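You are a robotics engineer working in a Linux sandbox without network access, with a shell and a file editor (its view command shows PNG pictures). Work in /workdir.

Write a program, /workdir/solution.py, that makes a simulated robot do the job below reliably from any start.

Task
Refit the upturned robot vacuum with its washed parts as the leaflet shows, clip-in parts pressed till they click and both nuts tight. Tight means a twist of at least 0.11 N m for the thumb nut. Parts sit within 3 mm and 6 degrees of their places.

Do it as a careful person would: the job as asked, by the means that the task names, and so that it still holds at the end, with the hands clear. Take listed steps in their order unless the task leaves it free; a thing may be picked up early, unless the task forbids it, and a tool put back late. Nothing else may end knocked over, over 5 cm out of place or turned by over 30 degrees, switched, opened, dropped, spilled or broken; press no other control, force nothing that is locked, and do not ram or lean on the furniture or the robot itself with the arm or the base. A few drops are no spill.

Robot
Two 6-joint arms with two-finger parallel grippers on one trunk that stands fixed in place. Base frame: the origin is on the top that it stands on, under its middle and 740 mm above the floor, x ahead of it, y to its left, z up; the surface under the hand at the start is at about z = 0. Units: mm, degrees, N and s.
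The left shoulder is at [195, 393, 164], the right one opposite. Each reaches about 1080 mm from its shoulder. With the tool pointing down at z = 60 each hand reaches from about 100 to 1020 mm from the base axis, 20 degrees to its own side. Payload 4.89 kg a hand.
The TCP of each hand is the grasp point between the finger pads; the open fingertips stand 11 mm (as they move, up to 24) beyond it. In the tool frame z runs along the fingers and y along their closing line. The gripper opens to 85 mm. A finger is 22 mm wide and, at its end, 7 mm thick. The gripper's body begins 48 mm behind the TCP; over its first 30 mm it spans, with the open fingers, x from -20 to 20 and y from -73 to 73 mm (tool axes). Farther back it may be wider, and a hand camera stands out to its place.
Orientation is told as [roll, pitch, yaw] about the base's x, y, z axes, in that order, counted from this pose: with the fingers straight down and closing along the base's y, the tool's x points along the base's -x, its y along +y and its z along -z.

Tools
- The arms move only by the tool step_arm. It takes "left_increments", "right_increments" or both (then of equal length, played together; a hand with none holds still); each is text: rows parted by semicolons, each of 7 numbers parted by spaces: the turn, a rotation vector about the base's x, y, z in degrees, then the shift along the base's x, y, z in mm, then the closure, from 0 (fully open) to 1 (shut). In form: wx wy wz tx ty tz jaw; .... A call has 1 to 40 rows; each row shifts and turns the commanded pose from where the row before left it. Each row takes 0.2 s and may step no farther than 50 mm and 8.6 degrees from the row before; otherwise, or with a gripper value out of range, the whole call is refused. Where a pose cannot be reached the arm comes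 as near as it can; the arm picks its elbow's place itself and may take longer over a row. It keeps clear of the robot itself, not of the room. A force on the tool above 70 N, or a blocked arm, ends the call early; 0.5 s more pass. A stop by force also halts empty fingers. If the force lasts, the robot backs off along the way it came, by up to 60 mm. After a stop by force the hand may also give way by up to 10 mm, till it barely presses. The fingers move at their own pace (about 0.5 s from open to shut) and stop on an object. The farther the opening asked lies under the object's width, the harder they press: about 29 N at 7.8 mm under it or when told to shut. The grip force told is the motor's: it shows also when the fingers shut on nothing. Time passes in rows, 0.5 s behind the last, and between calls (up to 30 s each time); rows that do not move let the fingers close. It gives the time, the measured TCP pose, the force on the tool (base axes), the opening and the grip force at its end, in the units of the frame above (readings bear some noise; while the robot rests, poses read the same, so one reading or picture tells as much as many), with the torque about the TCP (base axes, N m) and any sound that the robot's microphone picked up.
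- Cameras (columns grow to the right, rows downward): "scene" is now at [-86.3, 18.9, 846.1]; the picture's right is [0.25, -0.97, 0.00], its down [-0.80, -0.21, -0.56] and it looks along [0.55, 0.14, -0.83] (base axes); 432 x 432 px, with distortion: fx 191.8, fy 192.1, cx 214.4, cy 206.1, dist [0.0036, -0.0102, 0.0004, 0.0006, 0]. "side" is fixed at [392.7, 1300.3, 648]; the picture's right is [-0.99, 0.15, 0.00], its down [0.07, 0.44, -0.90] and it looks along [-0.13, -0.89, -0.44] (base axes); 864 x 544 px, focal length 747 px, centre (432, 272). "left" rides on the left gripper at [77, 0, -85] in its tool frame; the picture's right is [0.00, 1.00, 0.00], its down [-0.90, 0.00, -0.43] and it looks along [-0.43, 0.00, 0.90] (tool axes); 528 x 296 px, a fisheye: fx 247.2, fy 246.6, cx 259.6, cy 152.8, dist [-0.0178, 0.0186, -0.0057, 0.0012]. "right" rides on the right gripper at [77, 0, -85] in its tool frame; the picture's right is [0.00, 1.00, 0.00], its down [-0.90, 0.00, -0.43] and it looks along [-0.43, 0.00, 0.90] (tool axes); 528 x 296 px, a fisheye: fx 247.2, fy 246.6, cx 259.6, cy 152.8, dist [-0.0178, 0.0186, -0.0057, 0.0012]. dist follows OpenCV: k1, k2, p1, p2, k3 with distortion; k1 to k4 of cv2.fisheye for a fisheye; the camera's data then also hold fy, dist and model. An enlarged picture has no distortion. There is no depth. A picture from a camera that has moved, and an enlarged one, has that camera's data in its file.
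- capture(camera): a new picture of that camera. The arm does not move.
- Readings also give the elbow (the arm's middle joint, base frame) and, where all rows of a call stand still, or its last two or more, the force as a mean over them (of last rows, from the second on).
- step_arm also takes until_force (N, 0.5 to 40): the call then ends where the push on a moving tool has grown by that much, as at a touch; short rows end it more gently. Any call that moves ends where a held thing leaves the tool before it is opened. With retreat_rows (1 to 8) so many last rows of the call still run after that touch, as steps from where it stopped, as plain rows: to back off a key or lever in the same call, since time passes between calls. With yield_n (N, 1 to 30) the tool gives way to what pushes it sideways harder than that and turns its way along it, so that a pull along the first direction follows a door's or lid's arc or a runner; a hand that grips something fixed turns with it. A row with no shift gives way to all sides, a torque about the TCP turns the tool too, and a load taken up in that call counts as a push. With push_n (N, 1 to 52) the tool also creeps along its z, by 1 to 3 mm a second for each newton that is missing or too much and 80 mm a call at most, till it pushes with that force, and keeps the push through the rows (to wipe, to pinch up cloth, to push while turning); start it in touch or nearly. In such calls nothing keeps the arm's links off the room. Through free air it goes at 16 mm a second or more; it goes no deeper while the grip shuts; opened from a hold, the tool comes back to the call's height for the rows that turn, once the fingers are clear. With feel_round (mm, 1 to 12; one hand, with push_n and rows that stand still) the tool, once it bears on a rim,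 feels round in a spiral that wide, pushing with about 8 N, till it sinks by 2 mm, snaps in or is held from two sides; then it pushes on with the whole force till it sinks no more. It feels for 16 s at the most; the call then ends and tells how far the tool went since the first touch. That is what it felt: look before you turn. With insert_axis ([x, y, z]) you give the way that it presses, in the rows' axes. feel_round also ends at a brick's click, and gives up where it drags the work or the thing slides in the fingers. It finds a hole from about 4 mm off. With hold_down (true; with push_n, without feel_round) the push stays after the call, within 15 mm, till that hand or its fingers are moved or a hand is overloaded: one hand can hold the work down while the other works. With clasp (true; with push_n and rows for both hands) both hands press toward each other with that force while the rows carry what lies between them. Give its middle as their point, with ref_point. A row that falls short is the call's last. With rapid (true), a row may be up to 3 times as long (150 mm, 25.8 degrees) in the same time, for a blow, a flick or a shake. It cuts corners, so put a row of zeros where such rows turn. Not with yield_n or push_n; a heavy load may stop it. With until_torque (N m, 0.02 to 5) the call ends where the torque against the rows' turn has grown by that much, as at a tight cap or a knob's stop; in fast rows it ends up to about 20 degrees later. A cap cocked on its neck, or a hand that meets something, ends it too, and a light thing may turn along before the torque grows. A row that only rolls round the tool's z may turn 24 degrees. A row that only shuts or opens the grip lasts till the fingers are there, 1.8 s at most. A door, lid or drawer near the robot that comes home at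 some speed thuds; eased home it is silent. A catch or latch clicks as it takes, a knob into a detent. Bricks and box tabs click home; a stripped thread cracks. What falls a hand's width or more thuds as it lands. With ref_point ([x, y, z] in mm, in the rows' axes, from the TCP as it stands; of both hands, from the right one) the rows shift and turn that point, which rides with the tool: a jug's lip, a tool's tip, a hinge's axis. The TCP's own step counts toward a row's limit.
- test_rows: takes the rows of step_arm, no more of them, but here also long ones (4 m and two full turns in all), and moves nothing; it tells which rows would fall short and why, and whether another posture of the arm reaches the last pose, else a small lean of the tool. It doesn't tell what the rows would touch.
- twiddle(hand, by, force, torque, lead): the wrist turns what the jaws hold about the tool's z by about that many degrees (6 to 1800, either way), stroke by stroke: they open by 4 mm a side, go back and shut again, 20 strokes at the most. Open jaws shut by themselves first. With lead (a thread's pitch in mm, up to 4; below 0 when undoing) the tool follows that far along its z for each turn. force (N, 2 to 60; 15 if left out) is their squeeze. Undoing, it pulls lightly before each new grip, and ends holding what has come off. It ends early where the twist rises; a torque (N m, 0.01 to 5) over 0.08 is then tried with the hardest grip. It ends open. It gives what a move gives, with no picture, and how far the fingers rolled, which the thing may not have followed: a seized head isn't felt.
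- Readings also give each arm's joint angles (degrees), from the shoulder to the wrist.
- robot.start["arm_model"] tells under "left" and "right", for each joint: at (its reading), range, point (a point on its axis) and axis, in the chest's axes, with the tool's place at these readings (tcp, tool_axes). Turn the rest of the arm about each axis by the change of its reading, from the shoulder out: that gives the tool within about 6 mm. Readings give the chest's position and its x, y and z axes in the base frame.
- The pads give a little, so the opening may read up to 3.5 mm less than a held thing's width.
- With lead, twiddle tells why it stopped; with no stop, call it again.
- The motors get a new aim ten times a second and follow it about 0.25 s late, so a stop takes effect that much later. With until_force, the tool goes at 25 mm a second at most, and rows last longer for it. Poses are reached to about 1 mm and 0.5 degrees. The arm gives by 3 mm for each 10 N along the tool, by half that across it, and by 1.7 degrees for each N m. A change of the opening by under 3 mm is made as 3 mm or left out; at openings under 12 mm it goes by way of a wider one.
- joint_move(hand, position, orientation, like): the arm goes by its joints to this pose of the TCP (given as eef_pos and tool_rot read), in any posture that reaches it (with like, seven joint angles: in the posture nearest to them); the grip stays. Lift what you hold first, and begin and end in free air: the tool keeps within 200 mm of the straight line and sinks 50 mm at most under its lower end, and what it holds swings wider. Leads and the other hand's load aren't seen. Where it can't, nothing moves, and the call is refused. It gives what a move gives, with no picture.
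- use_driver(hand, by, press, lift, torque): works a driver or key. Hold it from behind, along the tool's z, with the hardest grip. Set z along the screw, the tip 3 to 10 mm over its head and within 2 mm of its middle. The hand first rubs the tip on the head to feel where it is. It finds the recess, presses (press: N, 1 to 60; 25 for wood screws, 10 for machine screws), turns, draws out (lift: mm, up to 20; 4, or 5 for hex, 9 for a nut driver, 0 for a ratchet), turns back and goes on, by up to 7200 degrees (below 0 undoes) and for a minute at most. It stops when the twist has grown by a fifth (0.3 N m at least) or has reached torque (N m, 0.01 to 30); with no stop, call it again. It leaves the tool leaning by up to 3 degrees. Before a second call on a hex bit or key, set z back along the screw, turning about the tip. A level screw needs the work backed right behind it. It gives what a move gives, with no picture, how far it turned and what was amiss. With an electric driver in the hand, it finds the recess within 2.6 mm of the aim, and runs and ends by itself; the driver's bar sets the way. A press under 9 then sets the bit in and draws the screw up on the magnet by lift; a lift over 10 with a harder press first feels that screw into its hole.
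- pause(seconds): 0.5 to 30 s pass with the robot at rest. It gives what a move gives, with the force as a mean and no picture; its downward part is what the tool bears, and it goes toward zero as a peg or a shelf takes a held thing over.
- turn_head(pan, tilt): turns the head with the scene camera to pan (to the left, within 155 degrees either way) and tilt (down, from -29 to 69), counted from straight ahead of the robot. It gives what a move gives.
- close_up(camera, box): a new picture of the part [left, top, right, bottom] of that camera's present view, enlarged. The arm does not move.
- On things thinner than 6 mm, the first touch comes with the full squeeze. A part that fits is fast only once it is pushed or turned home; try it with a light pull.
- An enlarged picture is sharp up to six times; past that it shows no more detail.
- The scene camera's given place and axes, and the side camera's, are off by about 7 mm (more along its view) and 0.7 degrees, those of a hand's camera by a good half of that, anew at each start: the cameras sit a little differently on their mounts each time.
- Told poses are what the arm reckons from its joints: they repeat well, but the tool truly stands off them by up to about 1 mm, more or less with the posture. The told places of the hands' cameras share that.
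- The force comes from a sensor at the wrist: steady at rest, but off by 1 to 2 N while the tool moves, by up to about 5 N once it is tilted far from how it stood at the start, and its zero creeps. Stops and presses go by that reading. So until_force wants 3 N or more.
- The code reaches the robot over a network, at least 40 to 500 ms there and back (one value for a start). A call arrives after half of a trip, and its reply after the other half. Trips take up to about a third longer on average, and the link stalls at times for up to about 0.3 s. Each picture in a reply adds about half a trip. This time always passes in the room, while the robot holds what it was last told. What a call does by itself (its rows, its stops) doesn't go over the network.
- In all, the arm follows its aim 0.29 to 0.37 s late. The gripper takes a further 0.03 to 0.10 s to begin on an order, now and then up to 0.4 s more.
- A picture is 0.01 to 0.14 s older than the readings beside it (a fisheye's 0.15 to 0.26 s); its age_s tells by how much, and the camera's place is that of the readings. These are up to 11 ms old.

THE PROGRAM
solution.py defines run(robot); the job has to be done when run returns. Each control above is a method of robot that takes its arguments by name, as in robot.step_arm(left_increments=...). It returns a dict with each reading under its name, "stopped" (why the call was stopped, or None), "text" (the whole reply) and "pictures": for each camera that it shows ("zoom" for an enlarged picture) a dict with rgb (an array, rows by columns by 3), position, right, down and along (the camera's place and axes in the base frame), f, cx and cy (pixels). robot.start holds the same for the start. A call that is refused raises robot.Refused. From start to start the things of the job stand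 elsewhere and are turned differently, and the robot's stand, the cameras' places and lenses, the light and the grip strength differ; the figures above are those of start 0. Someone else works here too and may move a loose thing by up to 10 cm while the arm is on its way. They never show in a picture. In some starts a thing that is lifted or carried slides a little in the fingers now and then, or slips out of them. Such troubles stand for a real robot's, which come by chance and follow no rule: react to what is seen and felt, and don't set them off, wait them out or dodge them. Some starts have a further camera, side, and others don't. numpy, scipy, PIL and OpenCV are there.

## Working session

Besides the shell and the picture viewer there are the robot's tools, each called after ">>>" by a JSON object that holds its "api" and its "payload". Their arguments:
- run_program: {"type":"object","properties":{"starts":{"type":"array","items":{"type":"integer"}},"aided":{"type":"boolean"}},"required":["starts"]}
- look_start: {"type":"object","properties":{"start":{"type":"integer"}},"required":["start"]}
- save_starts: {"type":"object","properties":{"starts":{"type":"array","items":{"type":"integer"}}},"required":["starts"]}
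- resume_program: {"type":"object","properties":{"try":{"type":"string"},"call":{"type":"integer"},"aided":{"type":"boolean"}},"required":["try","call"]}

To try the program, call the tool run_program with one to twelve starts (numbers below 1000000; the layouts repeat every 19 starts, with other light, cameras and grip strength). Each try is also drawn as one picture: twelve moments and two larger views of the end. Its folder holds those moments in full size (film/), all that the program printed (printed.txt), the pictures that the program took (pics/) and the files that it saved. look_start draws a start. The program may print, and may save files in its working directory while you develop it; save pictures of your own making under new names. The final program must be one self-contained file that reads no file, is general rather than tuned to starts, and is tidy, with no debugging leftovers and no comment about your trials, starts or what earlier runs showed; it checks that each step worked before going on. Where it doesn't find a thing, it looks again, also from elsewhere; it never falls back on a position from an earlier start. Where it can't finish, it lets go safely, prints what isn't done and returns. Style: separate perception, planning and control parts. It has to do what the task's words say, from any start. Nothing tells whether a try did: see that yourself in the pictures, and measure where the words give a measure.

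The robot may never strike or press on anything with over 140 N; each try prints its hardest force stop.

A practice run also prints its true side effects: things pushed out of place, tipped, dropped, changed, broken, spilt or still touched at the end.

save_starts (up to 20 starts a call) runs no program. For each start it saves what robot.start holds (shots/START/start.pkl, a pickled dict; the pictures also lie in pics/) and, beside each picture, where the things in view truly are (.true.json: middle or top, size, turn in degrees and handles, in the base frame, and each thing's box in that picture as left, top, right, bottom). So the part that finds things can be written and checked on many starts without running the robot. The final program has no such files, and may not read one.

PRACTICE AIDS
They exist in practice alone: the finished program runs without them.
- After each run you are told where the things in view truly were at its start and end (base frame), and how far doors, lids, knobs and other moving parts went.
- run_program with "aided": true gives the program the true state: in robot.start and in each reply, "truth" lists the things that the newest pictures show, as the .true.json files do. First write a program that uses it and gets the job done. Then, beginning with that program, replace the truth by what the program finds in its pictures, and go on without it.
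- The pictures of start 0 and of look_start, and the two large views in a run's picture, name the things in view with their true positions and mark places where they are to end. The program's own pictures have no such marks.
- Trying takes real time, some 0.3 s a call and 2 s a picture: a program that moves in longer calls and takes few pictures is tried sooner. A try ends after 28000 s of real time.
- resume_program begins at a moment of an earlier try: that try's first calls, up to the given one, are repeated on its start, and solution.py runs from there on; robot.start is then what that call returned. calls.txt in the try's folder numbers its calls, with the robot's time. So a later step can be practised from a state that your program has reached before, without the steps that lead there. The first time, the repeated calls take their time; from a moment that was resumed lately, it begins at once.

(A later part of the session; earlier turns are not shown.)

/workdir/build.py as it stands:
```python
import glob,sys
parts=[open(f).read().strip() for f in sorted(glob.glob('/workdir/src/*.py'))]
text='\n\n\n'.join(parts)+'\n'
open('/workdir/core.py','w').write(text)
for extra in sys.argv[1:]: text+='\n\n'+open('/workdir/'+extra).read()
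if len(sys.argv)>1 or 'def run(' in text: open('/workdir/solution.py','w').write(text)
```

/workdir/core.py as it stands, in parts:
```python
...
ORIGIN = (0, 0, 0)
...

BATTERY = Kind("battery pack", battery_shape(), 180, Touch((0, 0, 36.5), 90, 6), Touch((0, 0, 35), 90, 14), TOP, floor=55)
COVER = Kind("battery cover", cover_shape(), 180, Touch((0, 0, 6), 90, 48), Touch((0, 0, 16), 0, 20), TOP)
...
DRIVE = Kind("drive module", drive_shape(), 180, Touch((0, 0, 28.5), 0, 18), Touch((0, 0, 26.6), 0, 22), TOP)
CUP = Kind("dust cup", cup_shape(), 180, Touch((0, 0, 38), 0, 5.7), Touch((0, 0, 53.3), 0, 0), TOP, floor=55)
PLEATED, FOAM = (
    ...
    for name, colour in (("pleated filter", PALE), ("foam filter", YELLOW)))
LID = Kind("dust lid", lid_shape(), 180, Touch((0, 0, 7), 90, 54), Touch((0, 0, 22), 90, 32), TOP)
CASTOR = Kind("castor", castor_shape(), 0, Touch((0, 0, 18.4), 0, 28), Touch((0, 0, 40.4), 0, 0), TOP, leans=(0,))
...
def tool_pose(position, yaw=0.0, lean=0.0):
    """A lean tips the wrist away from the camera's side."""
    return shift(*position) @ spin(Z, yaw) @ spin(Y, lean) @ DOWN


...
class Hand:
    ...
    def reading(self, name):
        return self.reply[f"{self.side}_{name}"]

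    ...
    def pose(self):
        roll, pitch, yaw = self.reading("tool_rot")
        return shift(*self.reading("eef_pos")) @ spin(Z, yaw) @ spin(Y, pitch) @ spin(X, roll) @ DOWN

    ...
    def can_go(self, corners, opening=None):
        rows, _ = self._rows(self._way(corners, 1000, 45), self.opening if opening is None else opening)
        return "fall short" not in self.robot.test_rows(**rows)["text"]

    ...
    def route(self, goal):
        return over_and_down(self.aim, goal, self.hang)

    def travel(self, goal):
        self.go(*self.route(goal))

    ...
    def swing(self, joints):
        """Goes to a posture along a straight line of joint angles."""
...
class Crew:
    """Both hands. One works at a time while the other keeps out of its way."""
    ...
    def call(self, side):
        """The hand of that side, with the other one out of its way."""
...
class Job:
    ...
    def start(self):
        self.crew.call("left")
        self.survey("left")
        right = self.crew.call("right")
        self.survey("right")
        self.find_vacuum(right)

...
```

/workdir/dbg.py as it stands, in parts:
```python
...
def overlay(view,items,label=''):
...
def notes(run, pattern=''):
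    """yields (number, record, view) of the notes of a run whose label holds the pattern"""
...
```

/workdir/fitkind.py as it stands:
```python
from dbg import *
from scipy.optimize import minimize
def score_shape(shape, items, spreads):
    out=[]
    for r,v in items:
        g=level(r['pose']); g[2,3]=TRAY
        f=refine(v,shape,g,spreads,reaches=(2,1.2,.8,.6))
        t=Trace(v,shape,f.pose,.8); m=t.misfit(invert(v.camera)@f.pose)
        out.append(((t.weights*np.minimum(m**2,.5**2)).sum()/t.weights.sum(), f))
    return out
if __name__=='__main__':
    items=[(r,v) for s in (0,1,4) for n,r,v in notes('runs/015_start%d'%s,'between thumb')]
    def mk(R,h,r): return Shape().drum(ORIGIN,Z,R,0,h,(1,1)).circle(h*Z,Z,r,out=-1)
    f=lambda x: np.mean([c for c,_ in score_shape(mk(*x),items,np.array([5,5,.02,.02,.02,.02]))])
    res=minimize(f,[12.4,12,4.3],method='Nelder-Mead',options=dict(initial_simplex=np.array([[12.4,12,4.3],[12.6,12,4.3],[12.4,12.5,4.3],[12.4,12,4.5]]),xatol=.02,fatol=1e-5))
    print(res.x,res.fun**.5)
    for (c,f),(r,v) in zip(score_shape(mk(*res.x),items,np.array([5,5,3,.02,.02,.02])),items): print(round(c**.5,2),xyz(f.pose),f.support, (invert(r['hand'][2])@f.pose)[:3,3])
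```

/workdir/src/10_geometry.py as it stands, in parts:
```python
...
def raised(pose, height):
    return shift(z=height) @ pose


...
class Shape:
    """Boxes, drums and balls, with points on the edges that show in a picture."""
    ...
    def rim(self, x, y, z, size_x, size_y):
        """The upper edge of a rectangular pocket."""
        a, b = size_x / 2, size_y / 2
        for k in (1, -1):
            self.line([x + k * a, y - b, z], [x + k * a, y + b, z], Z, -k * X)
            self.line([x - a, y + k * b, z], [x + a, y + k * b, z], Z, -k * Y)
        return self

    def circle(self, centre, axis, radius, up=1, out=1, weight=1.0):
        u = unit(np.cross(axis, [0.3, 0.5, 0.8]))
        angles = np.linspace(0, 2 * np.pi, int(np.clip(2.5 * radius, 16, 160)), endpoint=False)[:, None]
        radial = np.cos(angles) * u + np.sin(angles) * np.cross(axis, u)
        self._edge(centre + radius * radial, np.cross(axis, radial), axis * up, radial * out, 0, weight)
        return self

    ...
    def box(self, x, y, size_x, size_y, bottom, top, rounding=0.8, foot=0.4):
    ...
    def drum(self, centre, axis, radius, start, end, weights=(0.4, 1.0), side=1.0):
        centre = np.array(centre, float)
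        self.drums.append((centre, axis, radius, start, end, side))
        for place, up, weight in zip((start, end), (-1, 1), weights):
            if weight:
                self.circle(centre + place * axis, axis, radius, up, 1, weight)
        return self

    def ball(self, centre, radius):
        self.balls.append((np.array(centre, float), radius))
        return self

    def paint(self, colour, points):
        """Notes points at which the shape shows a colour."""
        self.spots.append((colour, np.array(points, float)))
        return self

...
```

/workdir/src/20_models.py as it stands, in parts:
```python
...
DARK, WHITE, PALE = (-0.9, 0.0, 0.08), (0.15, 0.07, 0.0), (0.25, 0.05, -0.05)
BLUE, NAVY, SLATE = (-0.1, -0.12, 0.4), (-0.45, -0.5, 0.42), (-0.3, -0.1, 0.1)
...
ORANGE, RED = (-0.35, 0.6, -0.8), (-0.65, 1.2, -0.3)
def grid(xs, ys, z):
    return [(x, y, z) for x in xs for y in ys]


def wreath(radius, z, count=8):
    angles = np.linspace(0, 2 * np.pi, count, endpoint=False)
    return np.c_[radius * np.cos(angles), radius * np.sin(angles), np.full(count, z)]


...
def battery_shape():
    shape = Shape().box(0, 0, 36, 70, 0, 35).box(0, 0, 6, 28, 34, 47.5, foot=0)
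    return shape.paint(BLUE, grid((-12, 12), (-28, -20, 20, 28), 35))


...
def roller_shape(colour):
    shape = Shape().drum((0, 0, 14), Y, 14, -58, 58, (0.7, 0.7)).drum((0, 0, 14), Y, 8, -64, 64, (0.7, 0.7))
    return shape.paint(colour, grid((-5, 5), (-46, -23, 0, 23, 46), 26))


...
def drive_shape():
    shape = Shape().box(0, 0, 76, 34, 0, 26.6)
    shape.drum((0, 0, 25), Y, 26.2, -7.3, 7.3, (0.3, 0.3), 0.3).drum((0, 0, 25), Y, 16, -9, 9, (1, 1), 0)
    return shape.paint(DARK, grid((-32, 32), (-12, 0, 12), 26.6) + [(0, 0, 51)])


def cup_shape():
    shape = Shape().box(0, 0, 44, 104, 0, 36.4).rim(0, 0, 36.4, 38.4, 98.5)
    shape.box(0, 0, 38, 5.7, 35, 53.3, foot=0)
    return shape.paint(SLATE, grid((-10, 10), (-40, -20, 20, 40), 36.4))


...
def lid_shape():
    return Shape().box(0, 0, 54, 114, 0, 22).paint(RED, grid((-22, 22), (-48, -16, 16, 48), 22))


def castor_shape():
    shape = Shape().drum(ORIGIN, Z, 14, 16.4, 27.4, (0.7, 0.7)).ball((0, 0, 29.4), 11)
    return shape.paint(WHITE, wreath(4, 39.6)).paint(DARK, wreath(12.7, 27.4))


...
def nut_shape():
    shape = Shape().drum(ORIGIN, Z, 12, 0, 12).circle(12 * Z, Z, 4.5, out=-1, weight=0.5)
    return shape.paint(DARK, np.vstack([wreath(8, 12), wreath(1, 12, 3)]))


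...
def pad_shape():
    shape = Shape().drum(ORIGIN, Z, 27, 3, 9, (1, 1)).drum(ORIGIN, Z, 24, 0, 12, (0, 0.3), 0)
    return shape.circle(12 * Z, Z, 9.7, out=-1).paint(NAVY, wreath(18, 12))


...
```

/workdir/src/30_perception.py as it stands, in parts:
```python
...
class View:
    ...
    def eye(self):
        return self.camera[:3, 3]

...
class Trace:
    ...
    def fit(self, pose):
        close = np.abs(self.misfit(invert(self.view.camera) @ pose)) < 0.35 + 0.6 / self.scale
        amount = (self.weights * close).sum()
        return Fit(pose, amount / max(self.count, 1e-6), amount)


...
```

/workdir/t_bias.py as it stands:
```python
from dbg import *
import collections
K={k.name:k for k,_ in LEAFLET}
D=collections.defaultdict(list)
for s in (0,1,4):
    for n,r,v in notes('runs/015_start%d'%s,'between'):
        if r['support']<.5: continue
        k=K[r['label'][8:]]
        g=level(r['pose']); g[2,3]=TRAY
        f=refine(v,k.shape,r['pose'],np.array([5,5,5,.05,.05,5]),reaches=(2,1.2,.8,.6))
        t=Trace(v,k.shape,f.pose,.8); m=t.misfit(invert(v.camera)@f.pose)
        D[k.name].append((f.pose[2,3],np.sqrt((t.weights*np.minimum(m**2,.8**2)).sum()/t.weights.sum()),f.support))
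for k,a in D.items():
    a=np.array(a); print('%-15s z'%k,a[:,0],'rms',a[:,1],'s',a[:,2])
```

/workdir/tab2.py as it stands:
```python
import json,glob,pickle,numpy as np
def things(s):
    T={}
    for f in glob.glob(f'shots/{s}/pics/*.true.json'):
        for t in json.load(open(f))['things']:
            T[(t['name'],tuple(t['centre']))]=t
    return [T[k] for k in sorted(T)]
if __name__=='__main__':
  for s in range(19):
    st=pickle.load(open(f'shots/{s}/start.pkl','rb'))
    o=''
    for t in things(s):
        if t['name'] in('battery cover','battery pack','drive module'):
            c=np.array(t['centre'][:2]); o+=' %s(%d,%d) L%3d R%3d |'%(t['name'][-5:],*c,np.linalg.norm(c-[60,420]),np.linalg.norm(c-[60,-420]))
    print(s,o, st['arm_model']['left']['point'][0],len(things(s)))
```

```bash
cd /workdir && cat > fitall.py <<'EOF'
from fitkind import *
import sys
def guard(w,h,sx,sy):
    s=Shape()
    for k in (1,-1): s.box((sx-w)/2*k,0,w,sy,0,h).box(0,(sy-w)/2*k,sx,w,0,h)
    return s
M={
'battery pack':(dict(h=35,hx=6,hy=28,H=47.5),lambda h,hx,hy,H:Shape().box(0,0,36,70,0,h).box(0,0,hx,hy,h-1,H,foot=0)),
'roller$':(dict(R=14,L=58,r=8,l=64),lambda R,L,r,l:Shape().drum((0,0,R),Y,R,-L,L,(.7,.7)).drum((0,0,R),Y,r,-l,l,(.7,.7))),
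'drive':(dict(h=26.6,z=25,R=26.2,w=7.3,r=16,v=9),lambda h,z,R,w,r,v:Shape().box(0,0,76,34,0,h).drum((0,0,z),Y,R,-w,w,(.3,.3),.3).drum((0,0,z),Y,r,-v,v,(1,1),0)),
'dust lid':(dict(sx=54,sy=114,h=20),lambda sx,sy,h:Shape().box(0,0,sx,sy,0,h)),
'castor':(dict(a=16.4,b=27.4,z=29.4,r=11),lambda a,b,z,r:Shape().drum(ORIGIN,Z,14,a,b,(.7,.7)).ball((0,0,z),r)),
'guard':(dict(w=8,h=13.5,sx=92,sy=152),guard),
'dust cup':(dict(h=36.4,ix=38.4,iy=98.5,fx=38,fy=5.7,H=53.3),lambda h,ix,iy,fx,fy,H:Shape().box(0,0,44,104,0,h).rim(0,0,h,ix,iy).box(0,0,fx,fy,h-1.4,H,foot=0)),
'pad':(dict(R=27,a=3,b=9,q=24,h=12,r=9.7),lambda R,a,b,q,h,r:Shape().drum(ORIGIN,Z,R,a,b,(1,1)).drum(ORIGIN,Z,q,0,h,(0,.3),0).circle(h*Z,Z,r,out=-1)),
}
for name in sys.argv[1:]:
    D,mk=M[name]; x0=np.array(list(D.values()),float)
    items=[(r,v) for s in (0,1,4) for n,r,v in notes('runs/015_start%d'%s,'(between|spot) .*'+name) if r['support']>.75][:9]
    for r,v in items: r['pose']=r['pose']
    sp=np.array([5,5,.15,.02,.02,3])
    f=lambda x: np.mean([c for c,_ in score_shape(mk(*x),items,sp)])+1e-4*((x-x0)**2).sum()
    res=minimize(f,x0,method='Nelder-Mead',options=dict(initial_simplex=np.vstack([x0,x0+.5*np.eye(len(x0))]),xatol=.05,fatol=1e-4,maxfev=150))
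    print(name,len(items),dict(zip(D,res.x.round(2).tolist())),round(f(x0)**.5,3),round(res.fun**.5,3),flush=True)
    ims=[cv2.resize(overlay(v,[(mk(*res.x),fit.pose)],name),(600,600)) for (c,fit),(r,v) in zip(score_shape(mk(*res.x),items,sp),items)]
    cv2.imwrite('/tmp/fa_%s.png'%name.replace(' ','_').strip('$'),np.hstack(ims[:3]))
EOF
(timeout 560 python3 fitall.py 'battery pack' 'roller$' drive 'dust lid' &  timeout 560 python3 fitall.py castor guard 'dust cup' pad; wait)
```

```text
battery pack 6 {'h': 35.52, 'hx': 6.11, 'hy': 27.95, 'H': 47.89} 0.158 0.125
castor 6 {'a': 16.39, 'b': 27.12, 'z': 29.35, 'r': 10.82} 0.142 0.096
guard 6 {'w': 7.78, 'h': 13.67, 'sx': 91.69, 'sy': 151.75} 0.278 0.264
roller$ 9 {'R': 14.15, 'L': 58.05, 'r': 7.7, 'l': 64.11} 0.174 0.124
dust cup 7 {'h': 36.75, 'ix': 38.35, 'iy': 98.33, 'fx': 38.15, 'fy': 5.92, 'H': 53.55} 0.175 0.156
drive 9 {'h': 27.19, 'z': 24.83, 'R': 26.36, 'w': 7.0, 'r': 16.09, 'v': 9.16} 0.244 0.215
pad 6 {'R': 27.07, 'a': 4.2, 'b': 8.5, 'q': 24.08, 'h': 11.53, 'r': 9.81} 0.177 0.138
dust lid 5 {'sx': 53.86, 'sy': 114.47, 'h': 19.42} 0.205 0.126
```

```bash
cd /workdir && python3 - <<'EOF'
import re
p='src/20_models.py'; t=open(p).read()
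t=t.replace('''Shape().box(0, 0, 36, 70, 0, 35).box(0, 0, 6, 28, 34, 47.5, foot=0)
    return shape.paint(BLUE, grid((-12, 12), (-28, -20, 20, 28), 35))''','''Shape().box(0, 0, 36, 70, 0, 35.5).box(0, 0, 6, 28, 34.5, 48, foot=0)
    return shape.paint(BLUE, grid((-12, 12), (-28, -20, 20, 28), 35.5))''')
t=t.replace("Shape().drum((0, 0, 14), Y, 14, -58, 58, (0.7, 0.7)).drum((0, 0, 14), Y, 8, -64, 64, (0.7, 0.7))","Shape().drum((0, 0, 14.2), Y, 14.15, -58, 58, (0.7, 0.7)).drum((0, 0, 14.2), Y, 7.7, -64, 64, (0.7, 0.7))")
t=t.replace('''Shape().box(0, 0, 76, 34, 0, 26.6)
    shape.drum((0, 0, 25), Y, 26.2, -7.3, 7.3, (0.3, 0.3), 0.3).drum((0, 0, 25), Y, 16, -9, 9, (1, 1), 0)
    return shape.paint(DARK, grid((-32, 32), (-12, 0, 12), 26.6)''','''Shape().box(0, 0, 76, 34, 0, 27.3)
    shape.drum((0, 0, 25.2), Y, 26.3, -7, 7, (0.3, 0.3), 0.3).drum((0, 0, 25.2), Y, 16, -9.1, 9.1, (1, 1), 0)
    return shape.paint(DARK, grid((-32, 32), (-12, 0, 12), 27.3)''')
t=t.replace('''box(0, 0, 44, 104, 0, 36.4).rim(0, 0, 36.4, 38.4, 98.5)
    shape.box(0, 0, 38, 5.7, 35, 53.3, foot=0)
    return shape.paint(SLATE, grid((-10, 10), (-40, -20, 20, 40), 36.4))''','''box(0, 0, 44, 104, 0, 36.8).rim(0, 0, 36.8, 38.4, 98.4)
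    shape.box(0, 0, 38, 6, 35.4, 53.6, foot=0)
    return shape.paint(SLATE, grid((-10, 10), (-40, -20, 20, 40), 36.8))''')
t=t.replace("Shape().box(0, 0, 54, 114, 0, 22).paint(RED, grid((-22, 22), (-48, -16, 16, 48), 22))","Shape().box(0, 0, 54, 114, 0, 19.5).paint(RED, grid((-22, 22), (-48, -16, 16, 48), 19.5))")
t=t.replace("drum(ORIGIN, Z, 14, 16.4, 27.4, (0.7, 0.7)).ball((0, 0, 29.4), 11)","drum(ORIGIN, Z, 14, 16.2, 27, (0.7, 0.7)).ball((0, 0, 29.2), 10.8)").replace("wreath(12.7, 27.4)","wreath(12.7, 27)")
t=t.replace("drum(ORIGIN, Z, 12, 0, 12).circle(12 * Z, Z, 4.5, out=-1, weight=0.5)","drum(ORIGIN, Z, 12.55, 0, 12, (0.7, 1)).circle(12 * Z, Z, 4.4, out=-1, weight=0.7)")
t=t.replace("drum(ORIGIN, Z, 27, 3, 9, (1, 1)).drum(ORIGIN, Z, 24, 0, 12, (0, 0.3), 0)\n    return shape.circle(12 * Z, Z, 9.7, out=-1)","drum(ORIGIN, Z, 27, 4, 8.5, (1, 1)).drum(ORIGIN, Z, 24, 0, 11.6, (0, 0.3), 0)\n    return shape.circle(11.6 * Z, Z, 9.8, out=-1)")
open(p,'w').write(t)
EOF
python3 build.py && python3 t_bias.py
cat > ex12.py <<'EOF'
def run(robot):
    crew = Crew(robot)
    left, right = crew.hands["left"], crew.hands["right"]
    print(robot.start["arm_model"]["right"]["range"])
    def table(hand, xs, ys, z, yaws, lean=0):
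        print(hand.side, "z", z, "lean", lean, "xs", xs)
        for y in ys:
            row = []
            for x in xs:
                ok = ""
                for i, yaw in enumerate(yaws):
                    t = tool_pose((x, y, z), yaw, lean)
                    ok += "abcdefgh"[i] if hand.can_go(hand.route(raised(t, 72)) + [t], 64) else "."
                row.append(ok)
            print("%5d" % y, " ".join(row))
    crew.call("right")
    right.travel(tool_pose((400, -250, 250)))
    table(right, [190, 230, 270], [-200, -240, -280, -340], 26.5, [0, 90, -90])
    table(right, [190, 230], [-240, -280, -340, -380], 30, [0, 45, 90, -45, 180, 135, -135, -90], 20)
    right.travel(tool_pose((400, -450, 330)))
    print(right.reading("joint angles"))
    right.swing(Crew.LEFT_AWAY_JOINTS)
    print(right.pose[:3, 3], right.reading("joint angles"), right.reading("elbow"))
    left.swing(Crew.LEFT_READY_JOINTS)
    left.travel(tool_pose((400, 0, 250)))
    table(left, [150, 190, 230], [-140, -240, -290, -335, -380, -420], 26.5, [0, -45, -90, -135, 180, 45, 90])
    table(left, [210, 230, 260], [200, 230, 250, 270], 96, [90, -90, 0])
    robot.capture(camera="scene")
EOF
python3 build.py ex12.py; python3 - <<'EOF'
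from tab2 import *
print([ (s,[t['centre'][:2] for t in things(s) if t['name']=='robot vacuum'][0]) for s in range(19)])
EOF
```

```text
battery pack    z [4.66 4.88 5.57] rms [0.18 0.12 0.09] s [0.98 0.98 1.  ]
battery cover   z [4.58 4.72 4.61] rms [0.03 0.03 0.11] s [0.8 1.  1. ]
green roller    z [4.52 4.39 4.35] rms [0.13 0.1  0.13] s [0.96 1.   0.95]
orange roller   z [4.36 3.94 4.56] rms [0.1  0.09 0.14] s [0.96 0.97 0.95]
roller guard    z [4.27 4.05 4.65] rms [0.32 0.35 0.36] s [0.94 0.92 0.94]
drive module    z [5.55 5.45 5.15 5.18 4.79 4.08] rms [0.25 0.25 0.26 0.26 0.27 0.33] s [0.85 0.83 0.84 0.83 0.8  0.7 ]
dust cup        z [4.48 4.32 4.45] rms [0.16 0.17 0.15] s [0.98 0.96 0.98]
pleated filter  z [5.   4.22 3.93] rms [0.09 0.11 0.1 ] s [0.99 0.99 0.99]
foam filter     z [4.54 4.19 4.33] rms [0.14 0.12 0.14] s [0.95 0.98 0.96]
dust lid        z [4.03 4.01 3.7 ] rms [0.12 0.16 0.22] s [0.99 0.99 0.96]
castor          z [4.35 4.36 4.03] rms [0.11 0.1  0.07] s [0.97 0.99 0.97]
side brush      z [4.5  4.35 4.52 4.73 4.18 4.31] rms [0.15 0.14 0.12 0.1  0.13 0.11] s [0.97 0.97 0.98 1.   0.98 1.  ]
thumb nut       z [4.51 4.1  4.65 4.5  4.07 3.94] rms [0.07 0.09 0.1  0.1  0.09 0.09] s [0.95 0.95 0.93 0.95 0.94 0.92]
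mop disc        z [4.26 4.28 4.11 4.03 3.71 4.18] rms [0.08 0.09 0.07 0.07 0.09 0.08] s [0.96 0.84 0.94 0.97 0.94 0.92]
mop pad         z [4.6  4.33 4.5 ] rms [0.15 0.16 0.13] s [0.85 0.85 0.83]
[(0, [360.0, 100.0]), (1, [360.0, 100.0]), (2, [360.0, 150.0]), (3, [360.0, 0.0]), (4, [310.0, 50.0]), (5, [360.0, 100.0]), (6, [360.0, 0.0]), (7, [360.0, 100.0]), (8, [360.0, 0.0]), (9, [360.0, 0.0]), (10, [334.0, 1.0]), (11, [360.0, 150.0]), (12, [360.0, 100.0]), (13, [351.0, 3.0]), (14, [360.0, 0.0]), (15, [360.0, 50.0]), (16, [360.0, 0.0]), (17, [355.0, -3.0]), (18, [306.0, 150.0])]
```

>>> {"api": "run_program", "payload": {"starts": [4]}}

```text
start 4: the program ran to its end; ended at 120 s after 270 calls; force stops 0; side effects: none; picture: runs/016_start4/film.png
truly, at the start (base frame, mm): robot vacuum middle [310.0, 50.0, 46.0], turned -90.0 degrees; battery pack middle [238.0, 435.0, 28.0], turned -90.0 degrees; orange roller middle [355.0, 400.0, 18.0], turned -90.0 degrees; green roller middle [300.0, 400.0, 18.0], turned -90.0 degrees; side brush middle [453.0, 275.0, 11.0], turned -90.0 degrees; side brush middle [368.0, 275.0, 11.0], turned -90.0 degrees; dust cup middle [441.0, -213.0, 31.0], turned -87.0 degrees; foam filter middle [359.0, -192.0, 29.0], turned -87.0 degrees; pleated filter middle [364.0, -277.0, 29.0], turned -87.0 degrees; mop pad middle [185.0, -243.0, 10.0], turned -87.0 degrees; mop pad middle [190.0, -333.0, 10.0], turned -87.0 degrees; battery cover middle [180.0, 430.0, 12.0], turned -90.0 degrees; drive module middle [205.0, 340.0, 30.0], turned -90.0 degrees; drive module middle [205.0, 274.0, 30.0], turned -90.0 degrees; castor middle [275.0, -283.0, 24.0], turned -87.0 degrees; roller guard middle [438.0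, 400.0, 11.0], turned -90.0 degrees
truly, at the end (base frame, mm): robot vacuum middle [310.0, 50.0, 46.0], turned -90.0 degrees; battery pack middle [238.0, 435.0, 28.0], turned -90.0 degrees; orange roller middle [355.0, 400.0, 18.0], turned -90.0 degrees; green roller middle [300.0, 400.0, 18.0], turned -90.0 degrees; side brush middle [453.0, 275.0, 11.0], turned -90.0 degrees; side brush middle [368.0, 275.0, 11.0], turned -90.0 degrees; dust cup middle [441.0, -213.0, 31.0], turned -87.0 degrees; foam filter middle [359.0, -192.0, 29.0], turned -87.0 degrees; pleated filter middle [364.0, -277.0, 29.0], turned -87.0 degrees; mop pad middle [185.0, -243.0, 10.0], turned -87.0 degrees; mop pad middle [190.0, -333.0, 10.0], turned -87.0 degrees; battery cover middle [180.0, 430.0, 12.0], turned -90.0 degrees; drive module middle [205.0, 340.0, 30.0], turned -90.0 degrees; drive module middle [205.0, 274.0, 30.0], turned -90.0 degrees; castor middle [275.0, -283.0, 24.0], turned -87.0 degrees; roller guard middle [438.0, 400.0, 11.0], turned -90.0 degrees
[[-170.0, 170.0], [-95.0, 112.0], [0.0, 0.0], [2.0, 164.0], [-66.0, 273.0], [-170.0, 170.0], [-175.0, 175.0]]
right z 26.5 lean 0 xs [190, 230, 270]
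 -200 abc abc abc
 -240 ... ... abc
 -280 ... ... abc
 -340 ... ... ...
right z 30 lean 20 xs [190, 230]
 -240 abc..... abcd.f..
 -280 .bc..... abcd....
 -340 ........ ab......
 -380 ........ ab......
[-28.2, -24.7, 0.0, 111.6, 86.8, 90.0, -28.3]
[ -49.1 -311.2  500.4] [75.0, -44.8, 0.0, 89.8, 44.8, 90.2, 0.3] [-24.0, -708.1, 465.0]
left z 26.5 lean 0 xs [150, 190, 230]
 -140 abcdefg abcdefg abcdefg
 -240 abcdefg abcdefg abcdefg
 -290 ..cd..g abcdefg abcdefg
 -335 ....... ...de.. abcdefg
 -380 ....... ...de.. .bcdefg
 -420 ....... ....... .b.def.
left z 96 lean 0 xs [210, 230, 260]
  200 abc abc abc
  230 abc abc abc
  250 abc abc abc
  270 ... abc abc
```

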